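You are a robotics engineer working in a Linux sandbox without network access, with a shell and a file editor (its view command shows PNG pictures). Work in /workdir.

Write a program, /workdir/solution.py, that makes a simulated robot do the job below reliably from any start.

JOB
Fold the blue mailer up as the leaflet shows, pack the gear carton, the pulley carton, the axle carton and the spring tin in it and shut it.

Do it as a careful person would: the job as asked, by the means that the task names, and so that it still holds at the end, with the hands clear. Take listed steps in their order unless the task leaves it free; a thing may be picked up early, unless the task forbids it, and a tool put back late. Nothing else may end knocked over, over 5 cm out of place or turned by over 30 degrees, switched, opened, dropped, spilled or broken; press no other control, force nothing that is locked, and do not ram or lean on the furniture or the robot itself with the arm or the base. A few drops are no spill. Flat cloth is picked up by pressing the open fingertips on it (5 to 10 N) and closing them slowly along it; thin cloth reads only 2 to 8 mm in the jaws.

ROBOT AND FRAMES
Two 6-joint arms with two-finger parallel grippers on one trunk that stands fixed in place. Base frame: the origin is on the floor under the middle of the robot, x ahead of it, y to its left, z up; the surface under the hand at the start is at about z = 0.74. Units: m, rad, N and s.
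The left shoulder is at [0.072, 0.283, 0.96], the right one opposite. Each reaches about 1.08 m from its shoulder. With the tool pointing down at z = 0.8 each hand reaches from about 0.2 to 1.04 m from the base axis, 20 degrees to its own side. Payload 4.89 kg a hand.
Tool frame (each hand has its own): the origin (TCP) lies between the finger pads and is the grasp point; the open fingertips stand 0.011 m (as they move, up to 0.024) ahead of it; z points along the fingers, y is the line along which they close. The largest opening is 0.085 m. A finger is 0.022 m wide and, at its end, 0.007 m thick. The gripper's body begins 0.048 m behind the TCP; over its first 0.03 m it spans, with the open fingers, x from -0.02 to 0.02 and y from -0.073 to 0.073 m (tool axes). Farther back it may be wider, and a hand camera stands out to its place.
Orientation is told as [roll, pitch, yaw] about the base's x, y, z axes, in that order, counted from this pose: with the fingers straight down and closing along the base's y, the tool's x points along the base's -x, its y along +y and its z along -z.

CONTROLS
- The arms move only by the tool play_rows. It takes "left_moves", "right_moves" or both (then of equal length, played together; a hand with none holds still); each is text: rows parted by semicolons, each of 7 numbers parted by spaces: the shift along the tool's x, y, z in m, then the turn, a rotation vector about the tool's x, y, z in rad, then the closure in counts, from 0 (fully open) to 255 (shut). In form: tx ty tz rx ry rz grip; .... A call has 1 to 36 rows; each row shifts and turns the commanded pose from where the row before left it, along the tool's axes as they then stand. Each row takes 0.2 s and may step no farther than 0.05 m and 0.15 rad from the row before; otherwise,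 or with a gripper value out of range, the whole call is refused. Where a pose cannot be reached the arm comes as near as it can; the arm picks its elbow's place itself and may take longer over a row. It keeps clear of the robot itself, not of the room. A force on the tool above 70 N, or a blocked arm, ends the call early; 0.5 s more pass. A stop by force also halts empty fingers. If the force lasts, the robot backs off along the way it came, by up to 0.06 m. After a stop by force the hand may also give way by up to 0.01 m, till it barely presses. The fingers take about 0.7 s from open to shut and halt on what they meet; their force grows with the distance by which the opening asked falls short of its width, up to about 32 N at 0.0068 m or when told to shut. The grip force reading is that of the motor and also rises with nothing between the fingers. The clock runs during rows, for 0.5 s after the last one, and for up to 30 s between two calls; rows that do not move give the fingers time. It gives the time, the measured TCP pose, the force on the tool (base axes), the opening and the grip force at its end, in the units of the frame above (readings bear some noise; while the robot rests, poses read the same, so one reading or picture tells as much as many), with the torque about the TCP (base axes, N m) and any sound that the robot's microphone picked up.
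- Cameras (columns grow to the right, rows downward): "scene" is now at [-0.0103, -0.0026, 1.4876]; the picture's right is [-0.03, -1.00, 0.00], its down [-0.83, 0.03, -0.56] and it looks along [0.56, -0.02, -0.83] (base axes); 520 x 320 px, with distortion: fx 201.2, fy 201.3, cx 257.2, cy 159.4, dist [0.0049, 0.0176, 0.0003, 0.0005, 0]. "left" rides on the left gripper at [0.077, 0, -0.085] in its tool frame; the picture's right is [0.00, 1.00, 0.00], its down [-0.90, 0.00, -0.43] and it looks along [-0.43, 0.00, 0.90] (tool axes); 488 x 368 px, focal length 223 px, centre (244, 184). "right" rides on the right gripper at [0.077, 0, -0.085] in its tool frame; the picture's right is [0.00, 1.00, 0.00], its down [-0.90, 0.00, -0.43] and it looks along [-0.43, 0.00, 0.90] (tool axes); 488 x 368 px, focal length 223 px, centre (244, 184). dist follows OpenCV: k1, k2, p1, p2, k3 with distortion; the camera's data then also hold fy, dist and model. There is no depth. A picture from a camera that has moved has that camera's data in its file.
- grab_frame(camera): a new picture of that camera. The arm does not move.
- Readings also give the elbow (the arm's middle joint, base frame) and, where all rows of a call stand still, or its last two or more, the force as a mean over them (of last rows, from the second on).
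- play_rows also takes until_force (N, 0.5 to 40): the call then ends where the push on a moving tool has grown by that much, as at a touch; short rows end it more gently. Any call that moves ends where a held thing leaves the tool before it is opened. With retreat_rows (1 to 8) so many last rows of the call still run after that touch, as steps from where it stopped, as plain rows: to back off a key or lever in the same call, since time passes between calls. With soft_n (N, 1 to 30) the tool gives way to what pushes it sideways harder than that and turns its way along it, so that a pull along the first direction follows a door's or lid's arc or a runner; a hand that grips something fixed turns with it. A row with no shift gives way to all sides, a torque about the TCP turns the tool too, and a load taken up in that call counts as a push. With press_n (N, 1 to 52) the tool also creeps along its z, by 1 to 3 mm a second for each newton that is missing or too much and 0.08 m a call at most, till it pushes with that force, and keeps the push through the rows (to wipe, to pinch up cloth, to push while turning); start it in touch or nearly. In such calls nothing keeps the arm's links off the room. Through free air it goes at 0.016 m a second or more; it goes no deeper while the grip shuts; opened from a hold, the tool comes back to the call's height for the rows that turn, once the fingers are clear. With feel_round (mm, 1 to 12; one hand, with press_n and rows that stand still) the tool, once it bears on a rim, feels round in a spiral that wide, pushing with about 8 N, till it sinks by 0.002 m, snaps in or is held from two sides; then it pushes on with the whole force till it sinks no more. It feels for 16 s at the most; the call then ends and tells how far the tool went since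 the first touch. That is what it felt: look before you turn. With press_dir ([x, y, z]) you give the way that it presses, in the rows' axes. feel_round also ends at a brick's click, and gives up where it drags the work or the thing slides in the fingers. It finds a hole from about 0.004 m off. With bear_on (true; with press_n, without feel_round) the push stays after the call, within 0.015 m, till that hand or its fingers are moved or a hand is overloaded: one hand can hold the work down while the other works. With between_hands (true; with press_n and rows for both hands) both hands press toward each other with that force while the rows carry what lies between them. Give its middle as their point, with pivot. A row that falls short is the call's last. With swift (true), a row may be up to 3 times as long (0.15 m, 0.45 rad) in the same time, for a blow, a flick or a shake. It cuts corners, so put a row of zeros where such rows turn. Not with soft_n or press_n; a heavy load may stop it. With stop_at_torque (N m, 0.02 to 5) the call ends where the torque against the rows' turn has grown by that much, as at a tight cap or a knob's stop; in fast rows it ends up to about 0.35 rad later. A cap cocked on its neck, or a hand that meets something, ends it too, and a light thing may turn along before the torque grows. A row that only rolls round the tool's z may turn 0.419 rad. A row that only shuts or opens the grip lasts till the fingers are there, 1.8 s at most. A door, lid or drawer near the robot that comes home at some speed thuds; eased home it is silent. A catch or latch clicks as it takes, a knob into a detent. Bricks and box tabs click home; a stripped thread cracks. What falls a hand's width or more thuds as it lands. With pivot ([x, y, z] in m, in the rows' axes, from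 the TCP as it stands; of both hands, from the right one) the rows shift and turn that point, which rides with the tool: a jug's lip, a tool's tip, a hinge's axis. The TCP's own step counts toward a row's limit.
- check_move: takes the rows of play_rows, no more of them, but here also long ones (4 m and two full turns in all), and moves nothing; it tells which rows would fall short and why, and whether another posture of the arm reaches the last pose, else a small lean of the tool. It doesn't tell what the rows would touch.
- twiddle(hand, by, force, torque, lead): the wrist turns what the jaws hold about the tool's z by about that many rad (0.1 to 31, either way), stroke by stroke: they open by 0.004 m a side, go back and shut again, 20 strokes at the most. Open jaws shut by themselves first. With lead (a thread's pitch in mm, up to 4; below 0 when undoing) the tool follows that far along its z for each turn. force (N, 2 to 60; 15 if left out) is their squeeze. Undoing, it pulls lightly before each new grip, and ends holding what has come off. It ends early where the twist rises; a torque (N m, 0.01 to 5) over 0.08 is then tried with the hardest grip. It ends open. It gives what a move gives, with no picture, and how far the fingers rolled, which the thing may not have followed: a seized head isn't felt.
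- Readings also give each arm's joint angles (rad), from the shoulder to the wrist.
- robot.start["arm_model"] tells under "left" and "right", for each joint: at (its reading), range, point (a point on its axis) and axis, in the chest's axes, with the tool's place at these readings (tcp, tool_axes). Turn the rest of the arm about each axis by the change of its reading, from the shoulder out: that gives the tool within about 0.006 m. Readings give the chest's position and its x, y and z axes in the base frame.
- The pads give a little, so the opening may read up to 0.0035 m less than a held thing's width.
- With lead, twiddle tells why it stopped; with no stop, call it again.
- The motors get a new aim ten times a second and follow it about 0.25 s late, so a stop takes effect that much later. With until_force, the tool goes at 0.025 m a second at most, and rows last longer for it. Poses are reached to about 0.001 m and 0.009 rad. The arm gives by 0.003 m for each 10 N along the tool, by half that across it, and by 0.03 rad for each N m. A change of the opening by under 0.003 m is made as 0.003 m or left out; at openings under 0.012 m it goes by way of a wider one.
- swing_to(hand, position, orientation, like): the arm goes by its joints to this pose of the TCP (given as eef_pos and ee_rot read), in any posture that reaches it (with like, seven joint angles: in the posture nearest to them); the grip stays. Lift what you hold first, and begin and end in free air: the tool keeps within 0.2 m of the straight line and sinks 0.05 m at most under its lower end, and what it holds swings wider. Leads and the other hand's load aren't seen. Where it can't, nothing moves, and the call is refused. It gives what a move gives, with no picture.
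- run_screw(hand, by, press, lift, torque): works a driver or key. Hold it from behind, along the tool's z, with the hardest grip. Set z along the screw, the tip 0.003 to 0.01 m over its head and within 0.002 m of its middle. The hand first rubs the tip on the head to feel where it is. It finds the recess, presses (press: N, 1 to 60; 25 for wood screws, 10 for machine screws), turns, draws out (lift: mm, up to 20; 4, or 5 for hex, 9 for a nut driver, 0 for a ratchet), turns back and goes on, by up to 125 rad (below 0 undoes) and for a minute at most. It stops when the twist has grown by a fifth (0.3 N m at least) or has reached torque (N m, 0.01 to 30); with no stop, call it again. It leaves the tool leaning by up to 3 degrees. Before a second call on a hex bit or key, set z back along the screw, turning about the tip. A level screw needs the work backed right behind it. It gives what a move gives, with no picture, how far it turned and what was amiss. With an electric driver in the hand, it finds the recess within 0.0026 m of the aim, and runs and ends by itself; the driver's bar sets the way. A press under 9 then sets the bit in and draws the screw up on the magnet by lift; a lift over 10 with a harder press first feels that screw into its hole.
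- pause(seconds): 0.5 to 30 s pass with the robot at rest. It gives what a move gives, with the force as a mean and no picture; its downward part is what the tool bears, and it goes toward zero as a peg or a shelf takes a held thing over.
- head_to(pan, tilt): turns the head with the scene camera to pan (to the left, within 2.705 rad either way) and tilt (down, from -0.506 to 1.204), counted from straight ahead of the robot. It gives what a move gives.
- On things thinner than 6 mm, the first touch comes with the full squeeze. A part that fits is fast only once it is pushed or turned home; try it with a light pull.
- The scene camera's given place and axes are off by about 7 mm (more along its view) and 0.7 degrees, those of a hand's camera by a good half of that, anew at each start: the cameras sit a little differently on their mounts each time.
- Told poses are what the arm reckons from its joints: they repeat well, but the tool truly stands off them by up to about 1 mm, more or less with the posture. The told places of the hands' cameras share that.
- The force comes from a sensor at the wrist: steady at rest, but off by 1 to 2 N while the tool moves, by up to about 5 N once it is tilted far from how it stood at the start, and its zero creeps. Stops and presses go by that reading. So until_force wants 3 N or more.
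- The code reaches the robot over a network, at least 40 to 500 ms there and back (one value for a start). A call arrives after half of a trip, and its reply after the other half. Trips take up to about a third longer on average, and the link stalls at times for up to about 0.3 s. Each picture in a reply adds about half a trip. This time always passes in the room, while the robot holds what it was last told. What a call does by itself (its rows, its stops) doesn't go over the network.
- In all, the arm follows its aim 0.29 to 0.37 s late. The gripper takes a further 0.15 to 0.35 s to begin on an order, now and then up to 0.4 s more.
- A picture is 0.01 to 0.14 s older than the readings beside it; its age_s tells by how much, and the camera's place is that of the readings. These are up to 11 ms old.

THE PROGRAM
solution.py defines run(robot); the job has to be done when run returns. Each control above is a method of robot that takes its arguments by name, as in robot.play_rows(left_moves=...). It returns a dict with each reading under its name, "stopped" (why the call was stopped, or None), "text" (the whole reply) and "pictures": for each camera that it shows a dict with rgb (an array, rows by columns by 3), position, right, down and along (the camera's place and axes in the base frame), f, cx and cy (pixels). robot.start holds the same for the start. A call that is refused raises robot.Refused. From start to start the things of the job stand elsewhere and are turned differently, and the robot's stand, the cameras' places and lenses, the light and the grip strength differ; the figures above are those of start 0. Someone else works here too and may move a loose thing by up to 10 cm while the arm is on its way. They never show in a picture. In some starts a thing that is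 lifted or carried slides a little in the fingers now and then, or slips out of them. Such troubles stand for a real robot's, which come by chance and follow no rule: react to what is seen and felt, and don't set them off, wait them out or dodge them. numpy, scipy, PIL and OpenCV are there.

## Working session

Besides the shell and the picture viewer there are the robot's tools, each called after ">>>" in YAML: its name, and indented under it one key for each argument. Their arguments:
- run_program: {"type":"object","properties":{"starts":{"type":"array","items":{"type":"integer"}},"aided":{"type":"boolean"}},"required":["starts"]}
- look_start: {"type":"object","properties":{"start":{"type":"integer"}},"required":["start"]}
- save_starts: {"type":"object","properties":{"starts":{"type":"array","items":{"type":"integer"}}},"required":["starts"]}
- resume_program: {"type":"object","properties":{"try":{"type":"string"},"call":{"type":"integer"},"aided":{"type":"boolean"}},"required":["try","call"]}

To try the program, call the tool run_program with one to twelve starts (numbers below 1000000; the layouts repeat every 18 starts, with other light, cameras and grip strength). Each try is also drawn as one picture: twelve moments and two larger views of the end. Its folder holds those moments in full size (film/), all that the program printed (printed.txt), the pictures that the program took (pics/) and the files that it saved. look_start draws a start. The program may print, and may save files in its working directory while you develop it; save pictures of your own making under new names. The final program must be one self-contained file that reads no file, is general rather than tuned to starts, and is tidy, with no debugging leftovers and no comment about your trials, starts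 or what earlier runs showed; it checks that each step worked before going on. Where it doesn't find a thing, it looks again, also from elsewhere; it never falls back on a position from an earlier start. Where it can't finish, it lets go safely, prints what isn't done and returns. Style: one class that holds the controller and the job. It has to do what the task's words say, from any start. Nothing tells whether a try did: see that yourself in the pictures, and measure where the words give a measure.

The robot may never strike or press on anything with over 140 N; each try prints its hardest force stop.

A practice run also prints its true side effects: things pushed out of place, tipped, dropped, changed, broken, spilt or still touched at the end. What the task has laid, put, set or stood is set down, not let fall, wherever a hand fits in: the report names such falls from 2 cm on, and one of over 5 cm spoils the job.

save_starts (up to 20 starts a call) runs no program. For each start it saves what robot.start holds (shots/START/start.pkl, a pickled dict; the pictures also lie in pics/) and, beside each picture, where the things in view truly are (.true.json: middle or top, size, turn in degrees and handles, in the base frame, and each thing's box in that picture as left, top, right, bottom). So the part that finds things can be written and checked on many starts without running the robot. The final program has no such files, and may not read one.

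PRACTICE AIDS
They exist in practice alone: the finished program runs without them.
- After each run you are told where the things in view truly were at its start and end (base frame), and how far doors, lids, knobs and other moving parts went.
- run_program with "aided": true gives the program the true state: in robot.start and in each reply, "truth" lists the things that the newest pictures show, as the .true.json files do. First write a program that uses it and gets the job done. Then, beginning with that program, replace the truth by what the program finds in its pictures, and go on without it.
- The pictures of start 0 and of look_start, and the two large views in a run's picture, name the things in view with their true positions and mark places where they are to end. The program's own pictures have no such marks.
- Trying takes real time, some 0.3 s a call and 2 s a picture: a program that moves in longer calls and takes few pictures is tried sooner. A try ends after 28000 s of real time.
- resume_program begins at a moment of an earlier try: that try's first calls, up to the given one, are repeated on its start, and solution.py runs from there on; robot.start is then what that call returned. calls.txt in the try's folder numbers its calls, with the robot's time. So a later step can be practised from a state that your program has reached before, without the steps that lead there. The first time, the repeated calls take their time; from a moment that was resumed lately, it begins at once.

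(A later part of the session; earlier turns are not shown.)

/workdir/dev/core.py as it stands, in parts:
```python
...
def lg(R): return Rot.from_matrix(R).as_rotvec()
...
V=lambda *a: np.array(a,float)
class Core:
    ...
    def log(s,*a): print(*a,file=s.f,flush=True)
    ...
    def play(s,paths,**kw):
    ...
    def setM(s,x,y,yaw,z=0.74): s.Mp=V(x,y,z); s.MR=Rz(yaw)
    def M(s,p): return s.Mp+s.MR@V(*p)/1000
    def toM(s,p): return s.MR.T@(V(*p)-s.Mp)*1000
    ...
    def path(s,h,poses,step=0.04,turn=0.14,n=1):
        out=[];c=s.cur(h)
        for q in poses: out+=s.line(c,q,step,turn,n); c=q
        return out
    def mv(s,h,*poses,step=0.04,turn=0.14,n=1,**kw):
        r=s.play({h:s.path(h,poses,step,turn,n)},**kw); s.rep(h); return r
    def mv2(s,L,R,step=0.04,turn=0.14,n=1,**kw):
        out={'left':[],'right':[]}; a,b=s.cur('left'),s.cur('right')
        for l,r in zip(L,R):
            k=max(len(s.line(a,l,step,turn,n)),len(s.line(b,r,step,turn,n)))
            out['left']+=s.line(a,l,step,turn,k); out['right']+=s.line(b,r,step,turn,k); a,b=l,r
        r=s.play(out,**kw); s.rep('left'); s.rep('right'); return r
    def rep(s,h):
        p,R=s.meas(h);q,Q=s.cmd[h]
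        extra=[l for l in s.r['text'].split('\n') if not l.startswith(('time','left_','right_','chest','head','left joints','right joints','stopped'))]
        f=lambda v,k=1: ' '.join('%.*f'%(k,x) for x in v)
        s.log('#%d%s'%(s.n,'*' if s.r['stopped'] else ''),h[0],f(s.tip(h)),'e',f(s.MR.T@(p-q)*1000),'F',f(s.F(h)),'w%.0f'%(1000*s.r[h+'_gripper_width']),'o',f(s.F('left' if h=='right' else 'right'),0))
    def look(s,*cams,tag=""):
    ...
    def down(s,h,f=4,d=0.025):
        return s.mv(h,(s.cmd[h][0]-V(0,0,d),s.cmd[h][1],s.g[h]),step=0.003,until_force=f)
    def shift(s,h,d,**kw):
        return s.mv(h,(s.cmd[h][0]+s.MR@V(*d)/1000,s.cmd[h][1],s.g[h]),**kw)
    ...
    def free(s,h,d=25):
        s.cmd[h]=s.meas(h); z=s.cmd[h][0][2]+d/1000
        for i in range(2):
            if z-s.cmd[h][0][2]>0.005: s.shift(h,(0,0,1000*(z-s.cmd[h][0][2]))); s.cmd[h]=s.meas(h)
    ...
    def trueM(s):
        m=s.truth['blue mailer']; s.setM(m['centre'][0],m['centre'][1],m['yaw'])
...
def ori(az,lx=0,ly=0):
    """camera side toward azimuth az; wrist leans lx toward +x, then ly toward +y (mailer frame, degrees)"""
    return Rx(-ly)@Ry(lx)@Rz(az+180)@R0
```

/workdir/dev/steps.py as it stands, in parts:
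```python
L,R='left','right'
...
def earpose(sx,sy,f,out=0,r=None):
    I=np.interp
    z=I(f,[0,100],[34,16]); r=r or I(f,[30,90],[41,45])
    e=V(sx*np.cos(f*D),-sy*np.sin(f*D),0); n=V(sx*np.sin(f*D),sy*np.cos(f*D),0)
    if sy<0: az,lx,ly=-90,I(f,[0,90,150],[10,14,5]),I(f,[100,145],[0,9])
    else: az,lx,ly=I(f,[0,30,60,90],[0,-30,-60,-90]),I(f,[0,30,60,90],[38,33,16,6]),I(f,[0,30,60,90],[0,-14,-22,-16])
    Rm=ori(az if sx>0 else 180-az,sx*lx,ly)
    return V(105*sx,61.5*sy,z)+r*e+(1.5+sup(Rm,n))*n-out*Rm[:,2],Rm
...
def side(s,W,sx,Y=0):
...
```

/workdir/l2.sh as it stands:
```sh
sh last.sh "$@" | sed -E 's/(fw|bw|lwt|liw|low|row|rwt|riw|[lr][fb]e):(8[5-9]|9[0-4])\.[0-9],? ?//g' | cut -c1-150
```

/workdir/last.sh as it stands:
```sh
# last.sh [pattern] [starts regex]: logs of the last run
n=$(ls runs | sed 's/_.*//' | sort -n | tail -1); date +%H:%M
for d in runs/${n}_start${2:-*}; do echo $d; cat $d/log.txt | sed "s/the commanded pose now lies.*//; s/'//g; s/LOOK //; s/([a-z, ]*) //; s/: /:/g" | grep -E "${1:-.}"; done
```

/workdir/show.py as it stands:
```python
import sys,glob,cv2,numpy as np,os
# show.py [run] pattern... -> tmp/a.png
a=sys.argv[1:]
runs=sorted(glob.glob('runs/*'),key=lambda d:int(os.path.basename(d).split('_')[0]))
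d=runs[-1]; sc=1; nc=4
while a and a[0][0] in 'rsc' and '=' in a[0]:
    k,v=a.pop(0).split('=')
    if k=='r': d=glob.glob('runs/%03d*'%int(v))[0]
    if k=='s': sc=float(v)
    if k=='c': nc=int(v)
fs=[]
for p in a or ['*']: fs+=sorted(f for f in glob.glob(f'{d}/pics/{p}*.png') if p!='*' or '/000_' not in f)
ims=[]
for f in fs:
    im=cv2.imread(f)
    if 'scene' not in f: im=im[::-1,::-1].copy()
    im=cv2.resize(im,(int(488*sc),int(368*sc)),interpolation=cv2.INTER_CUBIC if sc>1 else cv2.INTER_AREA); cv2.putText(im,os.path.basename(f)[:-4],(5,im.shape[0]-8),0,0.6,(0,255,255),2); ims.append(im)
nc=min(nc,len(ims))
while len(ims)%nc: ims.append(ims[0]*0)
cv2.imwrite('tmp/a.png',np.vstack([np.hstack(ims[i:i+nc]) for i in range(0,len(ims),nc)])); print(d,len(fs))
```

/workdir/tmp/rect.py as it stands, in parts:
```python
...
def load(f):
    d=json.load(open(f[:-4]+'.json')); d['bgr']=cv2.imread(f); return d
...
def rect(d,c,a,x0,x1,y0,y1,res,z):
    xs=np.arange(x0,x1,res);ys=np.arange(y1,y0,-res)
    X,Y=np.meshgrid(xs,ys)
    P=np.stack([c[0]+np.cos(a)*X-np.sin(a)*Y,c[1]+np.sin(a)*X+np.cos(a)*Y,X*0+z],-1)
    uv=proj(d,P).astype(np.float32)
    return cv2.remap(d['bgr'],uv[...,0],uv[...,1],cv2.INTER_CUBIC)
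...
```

```bash
cd /workdir && sh l2.sh | sed -E 's/ e [-0-9. ]+F/ F/; s/(rlw|llw):9[0-4]\.[0-9],? ?//g'
```

```text
19:20
runs/033_start10
#1  {} @531 -69 2 y-69 t0
#2 r 180.3 -60.0 200.7 F -0.8 0.4 -0.5 w36 o -1 -1 29
#3 l -45.6 -63.0 18.2 F 0.2 -0.3 0.7 w30 o -1 -0 0
#4 l -46.0 -63.4 138.5 F 0.2 -0.6 1.0 w30 o -0 0 0
#5 l -230.3 79.5 199.7 F 0.1 -0.9 1.8 w0 o -0 0 -0
#6  {} @0 0 1 y-69 t0
#7 r 32.7 -62.1 39.2 F -0.7 0.5 0.1 w36 o 0 -1 2
#8 r 32.2 -62.3 38.5 F -1.4 0.3 -0.2 w3 o 0 -1 2
#9 r 32.2 -61.5 37.8 F -2.3 -5.7 28.5 w3 o 1 -1 2
#10  {} @0 0 2 y-69 t0
#11 l -132.5 113.3 133.7 F 0.3 -0.2 2.2 w60 o -2 -7 29
#12 wing0 {} @0 0 2 y-69 t0
#13 l -135.2 84.1 133.8 F -0.7 1.3 2.3 w60 o -2 -6 29
#14 16 {llw:10.3, l:8.1, } @0 0 2 y-69 t1
#15 l -133.2 67.6 133.8 F -0.8 2.4 0.7 w60 o -2 -7 29
#16 35 {llw:19.8, l:12.8, } @0 0 3 y-69 t1
#17 l -127.4 56.2 133.4 F -1.8 2.2 1.3 w60 o -2 -7 28
#18 55 {llw:33.4, l:13.7, } @0 0 3 y-69 t1
#19 l -109.1 44.6 133.8 F -1.4 1.6 1.8 w60 o -1 -6 28
#20 85 {llw:74.7, l:10.6} @0 0 3 y-69 t1
#21 l -97.3 42.6 134.4 F -3.0 0.6 2.8 w60 o -1 -4 28
#22 100 {llw:98.3, l:9.6, } @0 1 2 y-69 t1
#23 l -87.8 40.9 134.4 F -1.8 0.3 1.8 w50 o -1 -4 30
#24 (112, 49) {llw:112.7, l:5.2, } @0 1 2 y-69 t0
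#25 l -79.5 42.9 134.4 F -0.8 -0.1 1.5 w43 o -1 -4 30
#26 (124, 43) {llw:123.1, } @0 1 2 y-69 t0
#27 l -72.1 45.0 134.2 F -1.0 -0.8 2.5 w36 o -1 -4 30
#28 (134, 36) {llw:131.4, } @0 1 2 y-69 t0
#29 l -67.3 47.7 133.9 F -0.9 0.0 2.1 w31 o -1 -4 30
#30 (143, 31) {llw:140.0, } @0 1 2 y-69 t0
#31 l -63.6 50.0 134.3 F -0.8 -0.8 1.9 w26 o -1 -3 29
#32 (151, 26) {llw:148.0, } @0 1 2 y-69 t0
#33 l -60.4 52.6 134.4 F -1.0 0.4 3.0 w22 o -1 -3 29
#34 (158, 21) {llw:154.9, } @0 1 2 y-69 t0
#35 l -68.4 50.2 134.0 F 0.7 -0.5 2.5 w37 o -1 -2 29
#36 l -81.9 46.9 133.9 F 0.3 -0.6 2.0 w50 o 0 -3 29
#37 l -100.2 50.1 133.9 F 1.0 -0.2 1.8 w62 o -1 -2 28
#38 l -183.0 52.1 171.4 F 0.9 -0.4 1.9 w62 o 0 -2 28
#39 free {} @1 2 2 y-69 t0
#40  {} @1 2 2 y-69 t0
#41 l -80.7 61.3 339.2 F 0.5 -0.2 0.6 w70 o -1 -2 30
#42 l -0.1 61.4 223.7 F 0.0 0.1 1.1 w70 o -1 -3 30
#43 l -0.3 61.7 222.8 F 0.4 -0.4 -1.8 w3 o -1 -4 29
#44 l -0.5 60.9 219.9 F -0.2 -1.4 -0.1 w3 o -0 -2 29
#45 pinched {tfF:8.3, } @0 0 2 y-69 t0
#46 l -0.3 61.2 219.8 F 2.1 -2.9 -1.7 w3 o -1 -3 29
#47 (-3, 12, 14) {tfF:25.1, l:-3.5, } @0 0 3 y-69 t1
#48 l -0.4 74.8 216.3 F 1.4 -4.6 -2.2 w3 o -0 -2 30
#49 (-12, 28, 10) {tfF:34.8, l:-8.6, } @0 0 3 y-69 t1
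#50 l -0.4 107.2 203.5 F -0.9 -4.7 0.9 w3 o -0 -1 29
#51 (-30, 50, 6) {tfF:50.5, l:-21.6, bw:84.8, } @0 0 1 y-69 t0
#52 l -0.4 134.7 181.5 F 1.4 -1.5 5.1 w3 o -1 -1 29
#53 (-48, 72, 4) {tfF:71.4, l:-39.0, bw:84.8} @0 0 1 y-69 t0
#54 l -0.4 151.5 157.2 F -0.2 0.4 5.7 w3 o -0 -1 28
#55 (-62, 88, 3) {tfF:87.5, l:-55.2, } @0 0 1 y-69 t0
#56 l -0.4 116.3 198.6 F 1.9 0.2 0.3 w3 o -1 -2 29
#57 l -0.7 116.8 199.0 F 1.2 0.2 1.0 w51 o -1 -1 28
#58 l -0.6 94.6 267.1 F 0.7 0.1 0.7 w51 o -1 -1 28
#60 free {tfF:50.6, } @-1 0 2 y-69 t0
#62  {tfF:50.6, } @-1 0 2 y-69 t0
#63 r 33.4 -64.0 25.3 F -1.1 0.1 -0.3 w30 o 1 0 0
#64 r 33.5 -64.3 145.1 F -1.2 0.2 0.3 w30 o 1 0 1
#65 r 260.2 -11.7 199.9 F -1.3 0.1 0.1 w50 o 1 1 1
#66  {tfF:50.6, l:-31.4, } @1 -0 1 y-69 t0
#67 l -190.3 -14.9 199.1 F -0.0 0.5 0.9 w0 o -2 -0 -1
#68  {tfF:50.6, l:-31.4, } @0 0 1 y-69 t0
#69 l -134.1 -183.3 129.1 F -0.4 -0.0 0.6 w85 o -1 -0 -0
#70 gear carton {} @0 0 1 y-69 t0
#71 l -134.9 -182.8 29.3 F 0.2 0.2 1.1 w85 o -1 -0 -0
#72 l -134.7 -182.9 8.5 F 0.4 -0.1 1.5 w85 o -1 -0 -0
#73 l -134.7 -183.0 3.3 F 0.2 -0.1 1.4 w70 o -1 -0 -1
#74 l -135.3 -183.2 118.2 F 0.5 -0.2 -0.5 w70 o -1 -0 -1
#75 lifted {} @0 0 1 y-69 t0
#76 l -16.0 27.8 13.0 F 0.6 0.3 0.3 w70 o -2 -0 -0
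#77* l -15.6 28.2 6.5 F 0.3 0.2 1.1 w70 o -2 -0 -0
#78 l -15.6 28.2 8.9 F 0.0 0.0 0.6 w77 o -2 -0 -0
#79 l -15.9 28.1 68.6 F 0.7 0.8 0.4 w77 o -1 -0 0
#80 put {l:-31.4, } @0 0 1 y-69 t0
gear carton [-15.8138  28.5644  12.    ] 111.0
#81 l 37.1 27.0 69.6 F -0.0 0.2 0.8 w0 o -2 -0 0
#82 l 36.7 28.2 7.7 F 0.5 0.8 1.0 w0 o -1 0 -0
#83 l -4.0 28.1 8.3 F 1.0 0.6 0.5 w0 o -1 0 -0
#84 l -1.1 -14.5 124.9 F 0.5 0.5 0.5 w0 o -1 -0 0
#85 pushed {l:-31.4, tfF:50.6, } @0 0 1 y-69 t0
gear carton [-51.6391  27.3204  12.    ] 112.0
#86 l -191.3 -14.8 130.2 F 0.2 0.2 0.3 w0 o -1 1 -0
#87  {l:-31.4, tfF:50.6, } @0 0 1 y-69 t0
#88 l -218.6 -45.8 130.4 F 0.2 0.2 0.8 w76 o -2 1 0
#89 pulley carton {l:-31.4} @0 0 1 y-69 t0
#90 l -219.4 -46.0 31.0 F 0.9 -0.2 1.3 w76 o -1 0 -0
#91 l -218.8 -45.5 9.1 F 0.0 0.3 0.9 w76 o -1 0 0
#92 l -218.7 -45.6 4.7 F 0.0 0.0 1.1 w60 o -1 0 -0
#93 l -219.1 -45.8 119.3 F 1.0 -0.1 0.2 w60 o -1 0 -0
#94 lifted {l:-31.4} @0 0 1 y-69 t0
#95 l -16.2 -21.7 14.1 F 0.6 -0.6 0.9 w60 o -1 -0 -0
#96* l -15.9 -21.7 7.9 F 0.6 -0.2 1.8 w60 o -1 -0 -0
#97 l -15.9 -21.7 9.8 F 0.6 -0.2 1.1 w67 o -1 -0 -0
#98 l -16.3 -21.9 70.2 F 0.8 0.3 0.2 w67 o -1 0 -0
#99 put {l:-31.4, } @0 0 1 y-69 t0
pulley carton [-15.8526 -21.7645  12.    ] -69.0
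#100 l 31.4 -21.9 69.7 F 0.1 0.2 0.4 w0 o -1 -0 -0
#101 l 31.4 -22.1 8.1 F 0.0 0.0 1.8 w0 o -1 -0 -0
#102 l -14.6 -21.6 8.0 F 0.9 0.5 1.1 w0 o -1 -0 -0
#103 l -1.4 -14.6 124.9 F 0.6 0.3 0.3 w0 o -0 -0 0
#104 pushed {l:-31.4, tfF:50.6, } @0 0 1 y-69 t0
pulley carton [-56.7042 -22.1502  12.    ] -68.0
#105 l -191.2 -15.0 130.5 F 0.7 0.8 0.7 w0 o -1 -0 -1
#106  {l:-31.4, tfF:50.6, } @0 0 1 y-69 t0
#107 l -176.8 95.8 130.3 F 0.3 0.1 0.6 w42 o -1 -0 -0
#108 axle carton {l:-31.4, tfF:50.6, } @0 0 1 y-69 t0
#109 l -177.1 95.2 30.5 F 0.4 0.2 1.0 w42 o -1 -0 -0
#110 l -176.7 95.1 6.6 F 0.5 0.7 1.5 w42 o -1 -0 -0
#111 l -176.9 95.2 3.9 F 0.6 0.5 1.4 w26 o -1 -0 -0
#112 l -176.9 95.4 119.5 F 0.2 0.0 0.4 w26 o -1 -0 0
#113 lifted {l:-31.4, tfF:50.6, } @0 0 1 y-69 t0
#114 l 40.8 1.6 13.8 F -0.5 -0.1 0.7 w26 o -1 -0 -0
#115* l 40.9 1.9 7.2 F -0.3 0.2 1.2 w26 o -1 -0 0
#116 l 40.0 1.8 7.7 F 0.3 0.1 0.6 w33 o -1 -0 0
#117 l 40.4 2.1 67.6 F 0.6 0.1 0.4 w33 o -1 -0 -0
#118 put {l:-31.4, } @0 0 1 y-69 t0
axle carton [41.2099  1.3193 11.    ] 111.0
#119 l 20.6 -7.9 112.5 F 0.7 0.2 0.1 w33 o -1 -0 0
#120 l 28.6 -15.3 110.0 F 0.1 0.1 1.0 w30 o -1 -0 -0
#121 l 40.7 -27.9 69.5 F 0.0 0.3 1.4 w0 o -1 -0 -0
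#122 l 40.4 -27.9 7.6 F 0.7 0.2 1.3 w0 o -1 0 -0
#123 l 40.2 13.8 7.9 F 1.0 -0.1 0.8 w0 o -1 0 -1
#124 l -1.1 -15.9 124.5 F 0.6 0.1 0.9 w0 o -1 -0 -1
#125 pushed {l:-31.4, tfF:50.5, } @0 0 1 y-69 t0
axle carton [41.2579 37.7198 11.    ] 111.0
#126 l -191.2 -15.4 129.8 F 0.9 0.6 1.1 w0 o -1 -0 -0
#127  {l:-31.4, tfF:50.5, } @0 0 1 y-69 t0
#128 l -309.5 18.9 130.9 F 0.8 0.2 0.7 w68 o -1 -0 -0
#129 spring tin {tfF:50.5} @0 0 1 y-69 t0
#130 l -309.0 18.8 30.8 F 0.6 0.3 1.5 w68 o -1 0 -0
#131 l -308.9 18.7 8.3 F 0.8 -0.2 0.5 w68 o -1 0 -0
#132 l -308.9 18.8 4.6 F 0.9 -0.0 0.6 w52 o -2 0 -0
#133 l -309.1 18.3 120.0 F 0.6 0.3 0.1 w52 o -2 -0 0
#134 lifted {tfF:50.5} @0 0 1 y-69 t0
#135 l 24.6 -14.5 13.4 F 0.7 0.4 0.5 w52 o -2 0 -0
#136* l 24.4 -14.5 7.7 F 0.8 0.6 1.6 w52 o -2 1 -0
#137 l 24.4 -14.5 9.1 F 0.5 0.5 0.7 w59 o -3 0 -0
#138 l 24.3 -14.9 69.4 F 0.3 0.5 0.1 w59 o -2 0 -0
#139 put {l:-31.4, } @0 0 1 y-69 t0
spring tin [ 24.3484 -14.7022  12.    ] -146.0
#140 l -1.7 -15.3 125.2 F 0.4 0.0 0.7 w0 o -2 0 -0
#141  {l:-31.4, tfF:50.5, } @0 0 1 y-69 t0
#142 l -1.1 -15.5 290.1 F 0.6 0.3 0.8 w0 o -2 -0 -0
#143 r 111.9 -4.0 74.7 F -1.6 -0.3 -0.5 w50 o 1 1 1
#144* r 112.3 -3.1 64.0 F -1.2 0.0 0.9 w50 o 1 0 1
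#145 r 112.1 -2.5 63.5 F -2.3 -1.6 23.4 w52 o 1 0 1
#147  {l:-31.4, tfF:50.5, } @0 0 1 y-69 t0
#148 l -0.6 131.7 203.0 F 0.2 -0.2 0.5 w0 o -2 -2 25
#149 close0 {tfF:50.5, l:-31.4, } @0 0 1 y-69 t0
#150 l -1.3 26.1 201.6 F 0.1 1.2 1.0 w0 o -2 -2 24
#151 (5, 54.5, -1) {tfF:57.6, } @0 0 1 y-69 t0
#152 l -1.5 -27.7 160.5 F 0.2 -1.2 4.8 w0 o -2 -2 24
#153 (30, 80, -2) {tfF:79.5, l:27.6, } @0 0 1 y-69 t0
#154 l -1.6 -42.8 129.5 F -0.4 -3.4 5.9 w0 o -1 -2 24
#155 (45, 100, -3) {tfF:97.8, l:41.7, } @0 0 1 y-69 t0
#156 l -1.3 -48.5 109.3 F 1.0 -4.4 5.5 w0 o -1 -2 24
#157 (55, 112, -3) {tfF:104.5, l:53.7, } @0 0 1 y-69 t0
#158 l -1.6 -52.9 97.2 F 0.3 -5.5 5.2 w0 o -1 -1 23
#159 (62, 112, -3) {tfF:104.1, l:60.6, } @0 0 1 y-69 t0
#160 l -1.6 -57.1 83.3 F 1.2 -5.5 4.6 w0 o -1 -2 24
#161 (69, 110, -3) {tfF:103.8, l:68.0, } @0 1 1 y-69 t0
#162 l -1.7 -60.3 68.3 F -0.1 -5.9 3.2 w0 o -1 -2 24
#163 (76, 106, -3) {tfF:101.6, l:75.6, } @0 1 1 y-69 t0
#164 l -2.0 -73.5 67.8 F 0.8 0.9 1.7 w0 o -1 -2 24
#166 loose {tfF:99.7, l:74.8, } @0 1 1 y-69 t0
#167 l -1.9 -45.3 105.6 F 0.2 0.6 1.1 w0 o -1 -2 25
#168 l -1.4 -45.8 61.3 F 0.2 -0.7 2.9 w0 o -2 -2 24
#169 pressed {l:91.4, tfF:88.2, } @0 1 1 y-69 t0
#170 l -1.7 -45.8 141.1 F -0.3 0.3 0.2 w0 o -1 -2 24
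#172 shut {l:91.4, tfF:88.1, } @0 1 1 y-69 t0
   ! stopped in row 3 (right hand):the held thing left the tool; the commanded pose is now the
#173* r 111.6 -3.5 129.4 F -1.7 -0.1 -0.1 w50 o 1 1 1
#174 r 111.5 -4.0 162.8 F -1.2 0.1 -0.1 w50 o 1 0 1
#177  {l:91.4, tfF:88.1, } @0 1 1 y-69 t0
```

```bash
cd /workdir
cp -r dev dev_033; ls runs/033_start10/pics/*.png | tail -32 | xargs -n1 basename | tr '\n' ' '
```

```text
425_left.png 430_left.png 435_left.png 440_left.png 442_scene.png 444_left.png 449_left.png 454_left.png 461_left.png 463_scene.png 465_left.png 470_left.png 475_left.png 477_left.png 482_scene.png 483_left.png 485_left.png 487_left.png 489_left.png 491_left.png 493_left.png 495_left.png 497_left.png 499_left.png 501_left.png 502_scene.png 505_left.png 508_left.png 509_scene.png 513_scene.png 514_left.png 515_right.png 
```

View /workdir/runs/033_start10/film.png

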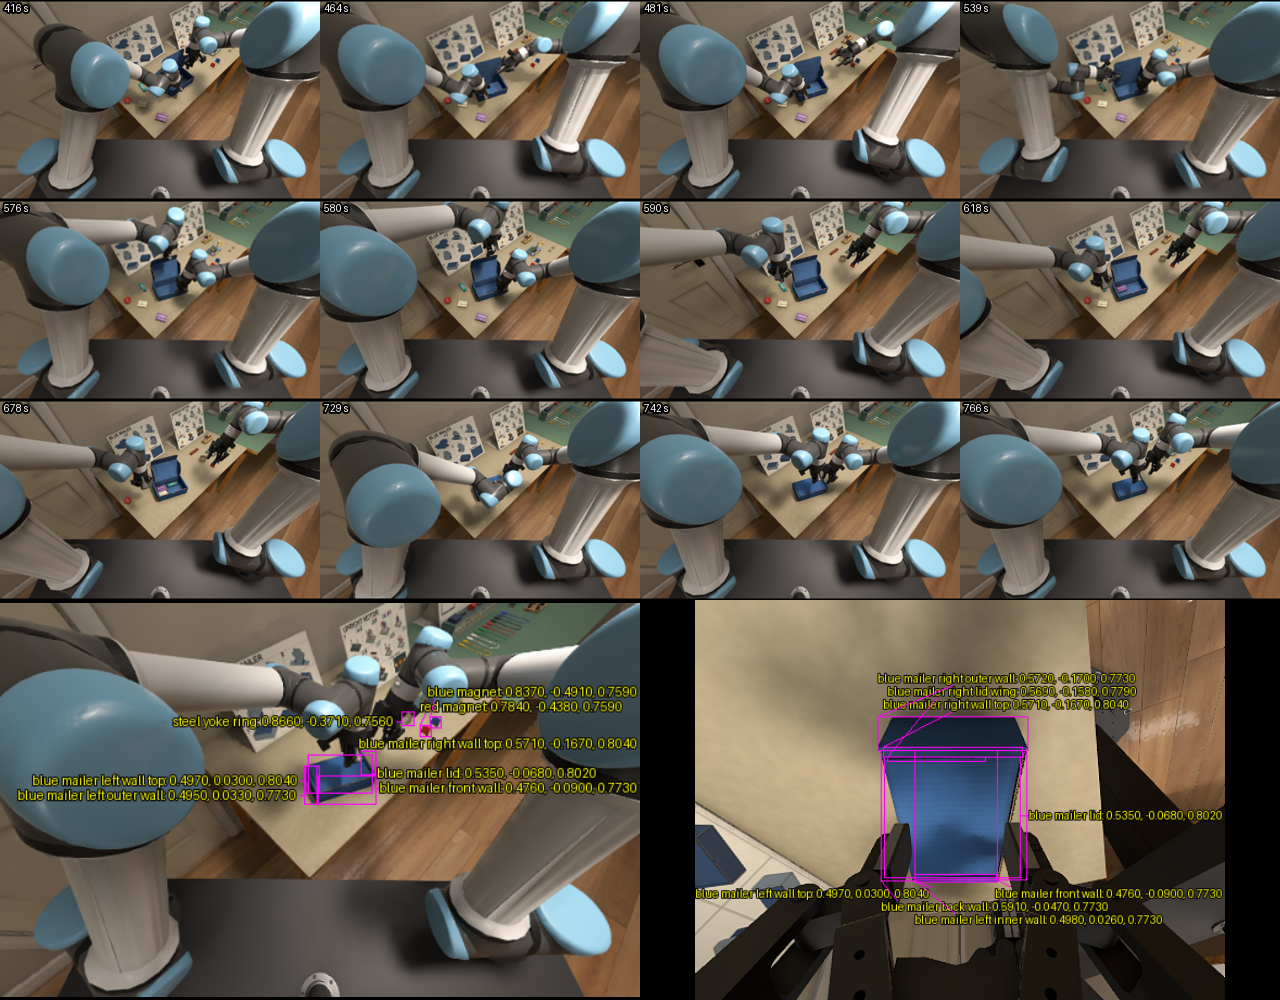

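```bash
cd /workdir && python3 - <<'E'
import pickle,numpy as np
np.set_printoptions(precision=3,suppress=True,linewidth=200)
from scipy.spatial.transform import Rotation as Rot
R0=np.diag([-1.,1,-1])
for s in range(18):
    d=pickle.load(open(f'shots/{s}/start.pkl','rb')); o=[]
    for c,p in d['pictures'].items():
        o.append('%s %dx%d f%.0f%s'%(c[0],*p['rgb'].shape[1::-1],p['f'],' D%.3f'%p['dist'][0] if 'dist' in p else ''))
    p=d['pictures']['left']; R=Rot.from_euler('xyz',d['left_ee_rot']).as_matrix()@R0
    print(s,*o,R.T@(np.array(p['position'])-d['left_eef_pos']),R.T@p['along'],np.array(d['left_eef_pos']),np.array(d['right_eef_pos']),np.array(d['right_ee_rot']),d['head pan, tilt'] if 'head pan, tilt' in d else '')
print(d.keys()); print({k:(v if k!='rgb' else 0) for k,v in d['pictures']['scene'].items()}); print(d['arm_model']['right'])
E
```

```text
0 s 520x320 f201 D0.005 r 488x368 f223 l 488x368 f223 [ 0.076  0.    -0.085] [-0.43  -0.002  0.903] [0.536 0.328 1.03 ] [ 0.643 -0.239  1.043] [0. 0. 0.] [-0.033, 0.976]
1 s 520x320 f256 D0.005 r 488x368 f223 l 488x368 f223 [ 0.078  0.    -0.084] [-0.429 -0.001  0.903] [ 0.473 -0.037  1.007] [ 0.397 -0.534  1.079] [-0.001  0.     0.002] [-0.665, 1.047]
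2 s 520x320 f204 D0.005 r 488x368 f223 l 488x368 f223 [ 0.077 -0.    -0.085] [-0.431 -0.001  0.902] [0.684 0.218 1.017] [ 0.624 -0.319  1.025] [0.    0.    0.002] [-0.185, 0.979]
3 s 520x320 f260 D0.005 r 488x368 f223 l 488x368 f223 [ 0.076 -0.001 -0.084] [-0.431  0.001  0.902] [0.693 0.269 0.997] [ 0.671 -0.247  1.052] [0. 0. 0.] [0.113, 0.976]
4 s 520x320 f233 D0.005 r 488x368 f223 l 488x368 f223 [ 0.078  0.    -0.085] [-0.431 -0.002  0.902] [0.676 0.341 1.062] [ 0.581 -0.199  0.994] [0. 0. 0.] [-0.29, 1.103]
5 s 520x320 f203 D0.005 r 488x368 f223 l 488x368 f223 [ 0.077 -0.001 -0.085] [-0.433  0.001  0.902] [0.537 0.257 1.059] [ 0.61  -0.255  1.065] [0. 0. 0.] [0.138, 0.93]
6 s 520x320 f262 D0.005 r 488x368 f223 l 488x368 f223 [ 0.078  0.001 -0.084] [-0.432  0.001  0.902] [0.647 0.279 1.005] [ 0.549 -0.107  1.071] [0.002 0.002 0.   ] [-0.079, 1.014]
7 s 520x320 f254 D0.005 r 488x368 f223 l 488x368 f223 [ 0.078  0.    -0.084] [-0.432  0.     0.902] [0.617 0.242 1.023] [ 0.705 -0.3    0.99 ] [-0.002 -0.002 -0.002] [-0.138, 1.011]
8 s 520x320 f260 D0.005 r 488x368 f223 l 488x368 f223 [ 0.076  0.    -0.085] [-0.429 -0.     0.903] [0.648 0.309 1.056] [ 0.668 -0.31   1.057] [ 0.    -0.002  0.004] [-0.211, 1.1]
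9 s 520x320 f204 D0.005 r 488x368 f223 l 488x368 f223 [ 0.077  0.001 -0.085] [-0.429 -0.001  0.903] [0.672 0.258 1.01 ] [ 0.521 -0.205  1.08 ] [0. 0. 0.] [0.08, 1.016]
10 s 520x320 f202 D0.005 r 488x368 f223 l 488x368 f223 [ 0.076 -0.    -0.085] [-0.428 -0.001  0.904] [0.562 0.242 1.069] [ 0.533 -0.172  1.075] [0. 0. 0.] [0.003, 1.009]
11 s 520x320 f229 D0.005 r 488x368 f223 l 488x368 f223 [ 0.076 -0.    -0.085] [-0.43   0.001  0.903] [0.68  0.433 1.051] [ 0.689 -0.17   0.979] [ 0.    -0.002  0.   ] [0.133, 0.951]
12 s 520x320 f243 D0.005 r 488x368 f223 l 488x368 f223 [ 0.076 -0.    -0.084] [-0.43   0.     0.903] [0.685 0.212 0.995] [ 0.662 -0.371  0.998] [0. 0. 0.] [-0.079, 0.998]
13 s 520x320 f229 D0.005 r 488x368 f223 l 488x368 f223 [ 0.077 -0.001 -0.085] [-0.43   0.001  0.903] [0.678 0.241 1.052] [ 0.699 -0.348  0.993] [-0.004  0.     0.001] [-0.023, 0.939]
14 s 520x320 f252 D0.005 r 488x368 f223 l 488x368 f223 [ 0.077 -0.001 -0.084] [-0.431  0.     0.902] [0.517 0.215 1.077] [ 0.713 -0.244  0.979] [0. 0. 0.] [0.0, 1.037]
15 s 520x320 f227 D0.005 r 488x368 f223 l 488x368 f223 [ 0.077  0.    -0.084] [-0.43  -0.003  0.903] [0.583 0.206 1.   ] [ 0.553 -0.242  1.008] [0. 0. 0.] [-0.148, 1.082]
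16 s 520x320 f193 D0.005 r 488x368 f223 l 488x368 f223 [ 0.077 -0.001 -0.084] [-0.432  0.     0.902] [0.62  0.273 1.037] [ 0.579 -0.311  1.026] [-0.002  0.002  0.   ] [0.089, 1.004]
17 s 520x320 f217 D0.005 r 488x368 f223 l 488x368 f223 [ 0.076 -0.    -0.085] [-0.429  0.001  0.903] [0.635 0.267 0.978] [ 0.597 -0.27   1.025] [0. 0. 0.] [-0.002, 0.948]
dict_keys(['stopped', 'text', 'time', 'left_eef_pos', 'left_ee_rot', 'left_wrist_force', 'left_moment', 'left_gripper_width', 'left_grip_force', 'left_joint angles', 'left_elbow', 'right_eef_pos', 'right_ee_rot', 'right_wrist_force', 'right_moment', 'right_gripper_width', 'right_grip_force', 'right_joint angles', 'right_elbow', 'chest position', 'chest axes', 'head pan, tilt', 'pictures', 'arm_model'])
{'position': array([-0.006, -0.   ,  1.487]), 'right': array([-0.002, -1.   ,  0.   ]), 'down': array([-0.812,  0.001, -0.583]), 'along': array([ 0.583, -0.001, -0.812]), 'f': 216.9, 'cx': 257.2, 'cy': 159.4, 'fy': 217.1, 'dist': array([0.005, 0.018, 0.   , 0.001, 0.   ]), 'model': 'radial', 'age_s': 0.051, 'rgb': 0}
{'at': [0.02897, 0.15708, 0.0, 1.70641, 1.86296, 1.5708, 0.02897], 'range': [[-2.96706, 2.96706], [-1.65806, 1.95477], [0.0, 0.0], [0.03491, 2.86234], [-1.15192, 4.76475], [-2.96706, 2.96706], [-3.05433, 3.05433]], 'point': [[0.06, -0.42, 0.0], [0.056, -0.2821, 0.0], [0.056, -0.2821, 0.0], [0.1263, -0.4111, 0.4198], [0.5014, -0.4002, 0.3067], [0.4978, -0.2733, 0.3067], [0.5977, -0.2704, 0.2066]], 'axis': [[0.0, 0.0, 1.0], [-0.0289, 0.9996, 0.0], [0.0, 0.0, 0.0], [-0.0289, 0.9996, 0.0], [0.0289, -0.9996, 0.0], [-0.9996, -0.0289, 0.0004], [-0.0004, 0.0001, -1.0]], 'slides': [False, False, False, False, False, False, False], 'tcp': [0.5976, -0.2704, 0.0646], 'tool_axes': [[-1.0, 0.0001, 0.0004], [0.0001, 1.0, 0.0001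], [-0.0004, 0.0001, -1.0]]}
```

```bash
cd /workdir && ls runs | tail -32 | tr '\n' ' '; echo; f(){ cat $1/log.txt | sed "s/the commanded pose now lies.*//; s/'//g; s/LOOK //; s/([a-z, ]*) //; s/: /:/g" | sed -E 's/ e [-0-9. ]+F/ F/' | cut -c1-150; }; f runs/026_start10 | head -62; f runs/029_start10 | head -14
```

```text
004_start7 005_start7 006_start10 007_start10 008_start10 009_start10 010_start10 011_start10 012_start10 013_start10 014_start10 015_start10 016_start10 017_start10 018_start10 019_start10 019_start17 020_start10 020_start17 021_start10 022_start10 023_start10 024_start10 025_start10 026_start10 027_start10 028_start10 029_start10 030_start10 031_start10 032_start10 033_start10 
#1  {} @585 -127 1 y-53 t0
/workdir/runs/026_start10
#2 l -178.1 -0.5 120.7 F -0.3 -0.0 1.2 w71 o -1 1 -0
#2 r 59.7 -0.3 250.4 F -0.6 0.6 -0.3 w0 o -0 -0 1
#3 l -177.7 -0.0 20.4 F 0.1 0.0 1.2 w71 o -0 -0 -0
#4* l -177.7 -0.0 8.2 F 0.6 -0.1 1.7 w71 o -0 0 -0
#5 l -177.6 0.3 7.4 F -2.2 -0.7 41.7 w75 o -0 -0 -0
#6 r -123.0 239.4 8.0 F -0.7 -0.2 0.1 w0 o -2 -2 45
#7* r -122.7 238.8 -0.2 F -1.2 -1.0 1.4 w0 o -3 -1 44
#8 r -121.7 235.5 -0.3 F -1.2 4.3 0.8 w0 o -3 -1 45
#9 r -121.6 235.4 -0.3 F -0.9 4.1 1.0 w0 o -2 -1 44
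#10 r -121.4 235.0 -0.3 F -1.8 7.0 1.2 w0 o -3 -1 45
edge [-119.5661  229.8713   -0.359 ]
#11 r -119.8 209.0 81.1 F -1.0 6.3 0.9 w0 o -2 -2 45
#12 28 {l:25.6, bw:13.1} @1 -1 2 y-53 t0
#13 r -120.8 237.3 0.0 F -0.5 0.4 0.6 w0 o -2 -2 44
#14 rest {l:3.3} @1 -1 3 y-53 t0
#15 r -119.8 235.5 -0.3 F -0.7 1.5 1.1 w0 o -2 -2 44
#16 r -119.5 234.9 -0.2 F -1.7 5.4 0.5 w0 o -2 -2 44
rc 166.1652459301666
#17 r -119.4 198.5 93.2 F 0.1 3.7 -0.3 w0 o -1 -2 44
#18 40 {llw:3.9, l:28.7, bw:18.0} @1 -1 2 y-53 t0
#19 r -119.3 132.8 143.3 F -1.0 1.8 -1.3 w0 o -2 -1 44
#20 66 {llw:4.6, l:36.5, bw:42.3} @1 -1 2 y-53 t0
#21 r -120.0 -50.4 102.7 F -0.8 0.8 -0.1 w0 o -1 -2 45
#22 140 {llw:6.0, l:28.8, bw:121.1} @1 -1 2 y-53 t0
#23 r -148.8 125.2 269.3 F 0.2 0.4 0.0 w0 o -1 -1 45
#24 rest {bw:67.1, l:16.4} @1 -1 2 y-53 t0
#25 r -61.0 -98.6 289.5 F -0.6 0.4 -0.8 w0 o -1 -2 45
#26 r -86.6 -134.6 7.3 F -0.2 0.9 0.2 w0 o -0 -3 45
#27* r -86.6 -134.8 -0.5 F -1.0 0.1 -0.3 w0 o -0 -2 45
#28 r -86.5 -130.3 -0.4 F 0.0 -3.1 2.2 w0 o -0 -2 44
#29 r -86.4 -129.7 -0.4 F 0.8 -10.9 4.8 w0 o -1 -1 44
#30 r -86.3 -129.4 -0.4 F 0.9 -12.7 5.6 w0 o -1 -1 44
#31 r -86.4 -129.3 -0.4 F 0.9 -13.3 5.2 w0 o -1 -2 44
edge [ -86.335  -123.7589   -0.4642]
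#32 r -84.9 -115.7 33.4 F 4.0 -15.1 4.0 w0 o -1 0 44
#33 39 {fw:33.0, bw:67.0, l:16.4} @-1 4 2 y-52 t0
#34 r -86.9 -134.5 0.7 F -0.6 0.1 -0.2 w0 o -1 -0 44
#35 rest {fw:12.9, bw:67.0, l:16.4} @-1 4 2 y-52 t0
#36 r -86.5 -107.1 39.8 F -0.6 -7.4 2.6 w0 o -1 0 44
#37 50 {fw:55.8, bw:66.8, l:16.4} @-1 6 1 y-52 t0
#38 r -86.7 -69.0 52.0 F -1.1 -3.5 0.1 w0 o -1 0 44
#39 r -71.9 -22.0 28.7 F -2.5 -21.6 28.4 w0 o -0 1 43
#40 160 {lfe:-51.0, fw:154.3, bw:66.8, l:16.4, rfe:-51.0} @-0 6 1 y-52 t0
#41 r -86.1 -104.7 109.7 F -0.2 0.0 -0.2 w0 o -1 0 44
#42 free {lfe:-23.3, fw:90.3, bw:66.8, l:16.3} @-0 6 2 y-52 t0
#43 r -70.6 92.8 41.6 F -3.5 -0.2 -0.6 w0 o -1 -0 44
#44 in {bw:66.8, lfe:-23.3, l:16.3, fw:90.3} @-1 -1 2 y-52 t0
#45 r -70.8 46.0 47.4 F -2.4 2.5 -0.5 w0 o -1 0 44
#46 115 {bw:114.3, lfe:-23.3, l:15.8, fw:90.3} @-1 -1 2 y-52 t0
#47 r -70.2 24.3 30.9 F 0.3 10.6 26.4 w0 o -0 -0 44
#49 160 {lbe:-37.6, bw:150.5, lfe:-23.3, l:3.4, fw:88.3} @-1 -1 1 y-52 t0
#50 r -69.6 149.6 290.2 F 0.3 -0.6 0.4 w0 o -1 1 44
#52 free {lbe:-17.1, lfe:-23.3, bw:91.3, fw:88.2, l:13.5} @-1 -1 2 y-52 t0
#53 r 229.0 -81.5 199.1 F -0.6 -0.1 0.2 w0 o -1 -0 44
#54 walls {lbe:-17.1, lfe:-23.3, bw:91.3, fw:88.2, rfe:-23.3} @0 0 2 y-52 t0
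#55 r 119.5 -101.2 24.7 F -0.3 -0.3 0.5 w0 o -1 -1 44
#56 ear0 {rfe:-23.3, lbe:-17.1, lfe:-23.3, fw:88.2} @0 0 1 y-52 t0
#57 r 111.2 -16.4 15.3 F 0.4 0.1 0.8 w0 o -2 -0 44
#58 90 {rfe:98.0, lbe:-17.1, lfe:-23.3, rbe:-17.1} @-0 3 2 y-51 t0
#59 r 69.3 -28.4 15.9 F -0.0 0.1 -0.3 w0 o -2 0 43
#2  {lbe:-17.1, lfe:-23.3, bw:91.3, fw:88.2, l:13.5} @589 -124 2 y-52 t0
#3 r 150.3 100.2 299.7 F -0.3 0.1 0.4 w0 o -2 0 44
#4 r 125.3 48.0 133.2 F 0.2 -0.2 0.1 w69 o -1 -1 45
#5 r 124.1 47.7 132.4 F -2.0 1.2 -1.4 w3 o -1 -0 44
#6 pinched {low:-3.2, lbe:-17.1, lfe:-23.3, rbe:-17.1, l:12.9} @0 0 5 y-52 t0
#7 r 124.7 91.1 130.5 F -3.8 3.2 -1.9 w3 o 0 -1 44
#9 tilted {liw:2.8, low:-4.2, lbe:-17.1, lfe:-23.3, rbe:-17.1, l:-21.6, bw:85.4} @0 -3 7 y-53 t0
#10 r 125.3 39.4 131.3 F -0.0 0.9 -0.8 w3 o 0 -2 44
#12 square {lbe:-17.1, lfe:-23.3, rbe:-17.1} @1 -3 3 y-53 t0
#13 r 125.0 62.7 133.1 F -0.4 -1.3 -1.1 w3 o 1 -3 44
#14 r 124.7 62.7 133.9 F -0.4 0.8 0.2 w50 o -0 -2 44
#15 r 137.5 61.9 203.6 F -0.5 0.0 -0.6 w50 o 0 -2 44
#17 free {lbe:-17.1, lfe:-23.3, rbe:-17.1} @1 -3 2 y-53 t0
#18 r 122.7 107.2 34.0 F -1.3 -0.1 0.8 w0 o 0 -2 44
```

```bash
cd /workdir && cat > tmp/col.py <<'E'
import sys; sys.path.insert(0,'tmp')
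from rect import *
np.set_printoptions(precision=2,suppress=True,linewidth=220)
for s in range(18):
    T={}
    for f in glob.glob(f'shots/{s}/pics/*.true.json'):
        d=json.load(open(f)); d=d['things'] if isinstance(d,dict) else d
        for x in d: T[x['name']]=x
    d=load(f'shots/{s}/pics/000_scene.png'); o=[]
    for k,(w,h,z) in {'blue mailer':(.1,.06,.743),'gear carton':(.03,.02,.758),'pulley carton':(.024,.017,.758),'axle carton':(.033,.009,.758),'spring tin':(.016,.016,.758)}.items():
        m=T[k]; im=rect(d,m['centre'],np.radians(m['yaw']),-w,w,-h,h,0.002,z).reshape(-1,3)[:,::-1]; o.append(np.median(im,0).astype(int))
    m=T['blue mailer']; im=np.vstack([rect(d,m['centre'],np.radians(m['yaw']),a,b,.08,.12,0.002,.74).reshape(-1,3) for a,b in((-.2,-.175),(.175,.2))])[:,::-1]
    print(s,*o,np.median(im,0).astype(int))
E
python3 tmp/col.py; python3 show.py r=33 s=1 c=3 '425_l' '442_s' '444_l' '465_l' '483_l' '515_r'
```

```text
0 [ 85 133 179] [158 132 161] [214 221 192] [124 174 158] [170  71  57] [177 172 142]
1 [ 92 123 165] [162 126 153] [253 252 226] [129 181 161] [225  92  78] [161 154 136]
2 [ 81 118 161] [145 112 138] [188 176 146] [111 156 145] [162  66  51] [169 155 125]
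3 [ 79 110 149] [153 113 146] [233 215 182] [114 155 139] [179  61  48] [186 164 132]
4 [ 73 113 167] [126 100 148] [178 175 156] [ 69 123 123] [178  81  76] [155 150 129]
5 [ 78 115 155] [138 107 143] [226 225 198] [ 94 159 149] [195  82  70] [181 171 142]
6 [ 72 107 152] [166 134 171] [246 240 210] [ 98 177 173] [204  79  67] [198 189 158]
7 [ 70 112 167] [151 133 162] [194 197 177] [102 134 126] [145  91  80] [162 162 140]
8 [ 95 134 183] [156 114 161] [213 196 168] [102 165 159] [208  73  63] [182 162 134]
9 [ 83 120 163] [174 143 174] [239 232 202] [115 179 169] [190  86  70] [214 200 165]
10 [ 70 100 138] [196 156 191] [254 253 222] [109 175 165] [204  77  62] [193 185 172]
11 [101 135 166] [199 145 174] [254 251 213] [134 201 177] [223  78  57] [223 191 146]
12 [103 148 194] [195 166 183] [247 240 204] [152 205 186] [202 139 111] [215 196 157]
13 [ 73 101 135] [127  90 116] [218 198 162] [ 69 121 110] [159  52  39] [155 136 105]
14 [ 70 102 138] [123  99 109] [179 168 134] [ 69 104  85] [154  62  48] [119 109  90]
15 [ 78 111 157] [134  96 139] [206 190 163] [ 94 156 149] [192  74  66] [167 152 126]
16 [110 159 213] [221 183 225] [255 253 243] [143 230 222] [236  97  80] [253 238 205]
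17 [ 80 124 181] [161 137 186] [224 225 206] [ 75 142 143] [190  86  79] [196 198 175]
runs/033_start10 6
```

View /workdir/tmp/a.png

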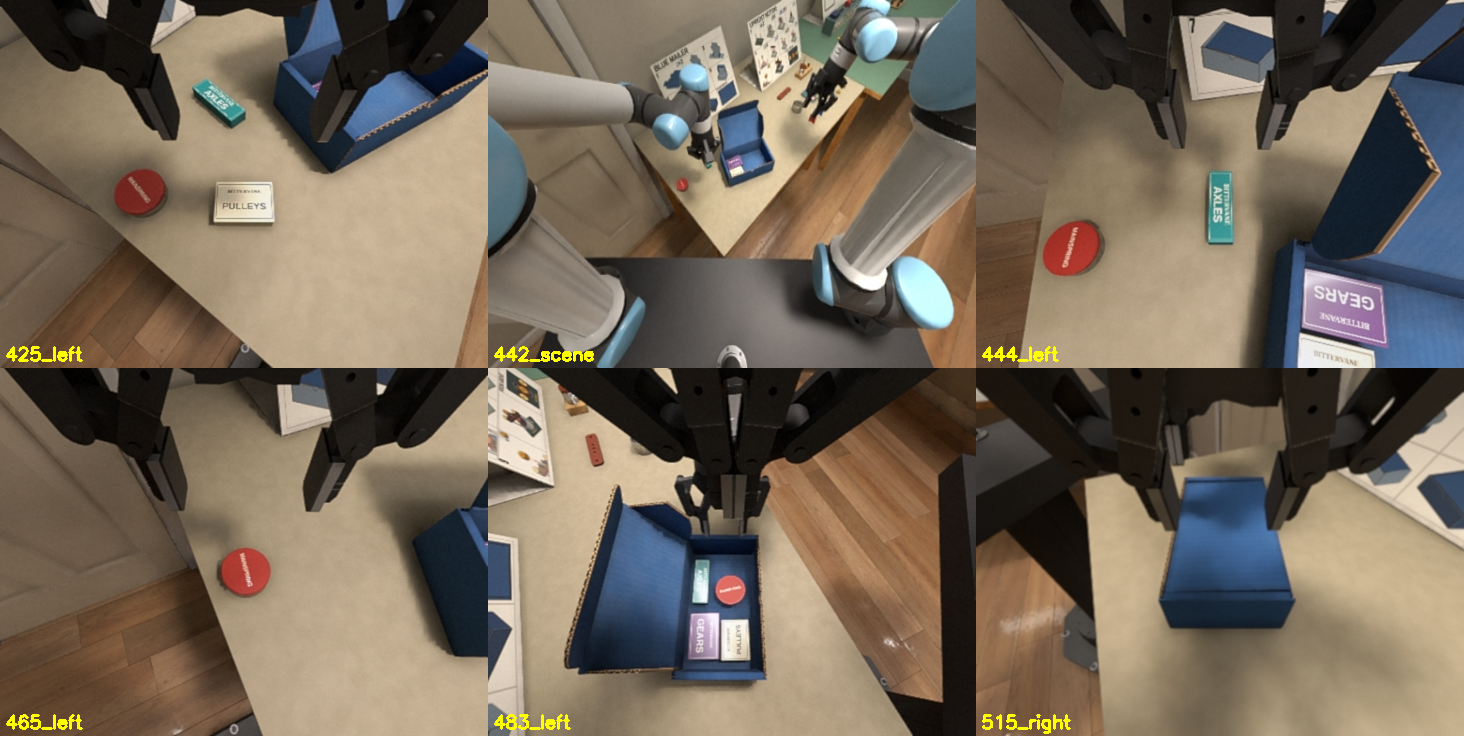

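```bash
cd /workdir && cat > dev/e10.py <<'E'
def run(robot):
    import os,pickle
    st=int(os.getcwd().split('start')[-1])
    s=Core(robot); s.look('scene'); s.trueM(); m=dict(s.truth['blue mailer']); c=s.M((0,60,0))*1000; c[2]=0
    SH={L:V(60,420,0),R:V(60,-420,0)}
    s.setM(0,0,0)
    def view(h,t,z,turn):
        d=t-SH[h]; away=np.arctan2(d[1],d[0])/D; az=away+180+turn
        p=t+38*V(np.cos(az*D),np.sin(az*D),0); d=p-SH[h]; p=SH[h]+d*min(1,(790 if z>200 else 850)/np.linalg.norm(d))
        return s.P(p+V(0,0,z),ori(az))
    u=c/np.linalg.norm(c); side={L:V(-u[1],u[0],0),R:V(u[1],-u[0],0)}; k={L:-1,R:1}
    park={h:view(h,c+330*side[h]-40*u,300,80*k[h]) for h in (L,R)}
    s.mv2([(s.cmd[L][0]*V(1,1,0)+V(0,0,1.07),s.cmd[L][1],255),park[L]],[(s.cmd[R][0]*V(1,1,0)+V(0,0,1.07),s.cmd[R][1],255),park[R]],step=0.049,turn=0.149)
    s.look('scene',L,R)
    for h in (L,R):
        for t,z,turn in ((c,300,0),(c,300,-80),(c+130*side[h],110,-80),(c+130*side[h],110,80)):
            P=[view(h,t,z,turn*k[h])]
            if turn==80: P=[view(h,t,z,0)]+P
            s.mv(h,*P,step=0.049,turn=0.149); s.look(h)
        s.shift(h,(0,0,150)); s.mv(h,park[h],step=0.049,turn=0.149)
    pickle.dump(s.truth,open('truth.pkl','wb'))
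    # reach near the body
    keys={'front':(R,V(-85,-135,0),ori(0)),'frontpress':(R,V(-78,-60,55),ori(0,0,-12)),'fearR':(R,*earpose(1,-1,-36,100)),'fearL':(L,*earpose(-1,-1,-36,100)),'bearR':(R,*earpose(1,1,60)),'bearL':(L,*earpose(-1,1,60)),
      'holdR':(R,V(45,-61,38),ori(0,20)),'holdL':(L,V(-45,-61,38),ori(180,-20)),'close':(L,V(0,-74,68),ori(180,0,-25)),'wingR':(R,V(188,114,163),ori(180,62)),'wingL':(L,V(-188,114,163),ori(0,-62)),'sideH':(L,V(-178,0,0),ori(180,-30))}
    G=[(x,y,a) for x in (330,360,390,430) for y in (-450,-200,-50) for a in (-115,-90,-60)]
    s.setM(0,0,0); s.mv2([s.P((450,650,320),ori(180))],[s.P((450,-750,320),ori(180))],step=0.049,turn=0.149)
    for x,y,a in G[st%12::12]:
        s.setM(x/1000,y/1000,a); out=[]
        for name,(h,p,Q) in keys.items():
            q,Q,_=s.P(p,Q); p0,R0_=s.cmd[h]; mid=q+V(0,0,0.15)
            row=lambda p,R,q,Q:' '.join('%.5f'%v for v in np.r_[R.T@(q-p),lg(R.T@Q)])+' 255'
            t=robot.check_move(**{h+'_moves':row(p0,R0_,mid,Q)+';'+row(mid,Q,q,Q)})['text']
            out.append(name+': '+t.replace('\n',' | ')[:330])
        s.log('CM',x,y,a,*['\n   '+o for o in out])
    s.trueM()
    if st%18 in (1,3,13): return
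    # sliding
    s.mv2([s.P((-140,0,250),ori(180,-15),85),s.P((-140,0,15),ori(180,-15),85)],[s.P((140,0,250),ori(0,15),85),s.P((140,0,15),ori(0,15),85)])
    s.down(L); s.down(R)
    if st%2: s.free(L,100)
    hs=[R] if st%2 else [L,R]
    for h in hs: s.shift(h,(0,0,-3))
    rel={h:(s.toM(s.cmd[h][0]),s.MR.T@s.cmd[h][1]) for h in hs}
    x0,y0,a0=*m['centre'][:2],m['yaw']; P={h:[] for h in hs}
    for f in np.linspace(0,1,12)[1:]:
        s.setM(x0-0.02*f,y0-0.02*f,a0-15*f)
        for h in hs: P[h].append((s.M(rel[h][0]),s.MR@rel[h][1],0))
    s.play(P); s.rep(R); s.rep(L); s.look('scene',R,tag='slid')
    for h in hs: s.free(h,100)
    s.look('scene',R,tag='slidfree')
E
cat dev/core.py dev/steps.py dev/e10.py > solution.py
```

```text
(no output)
```

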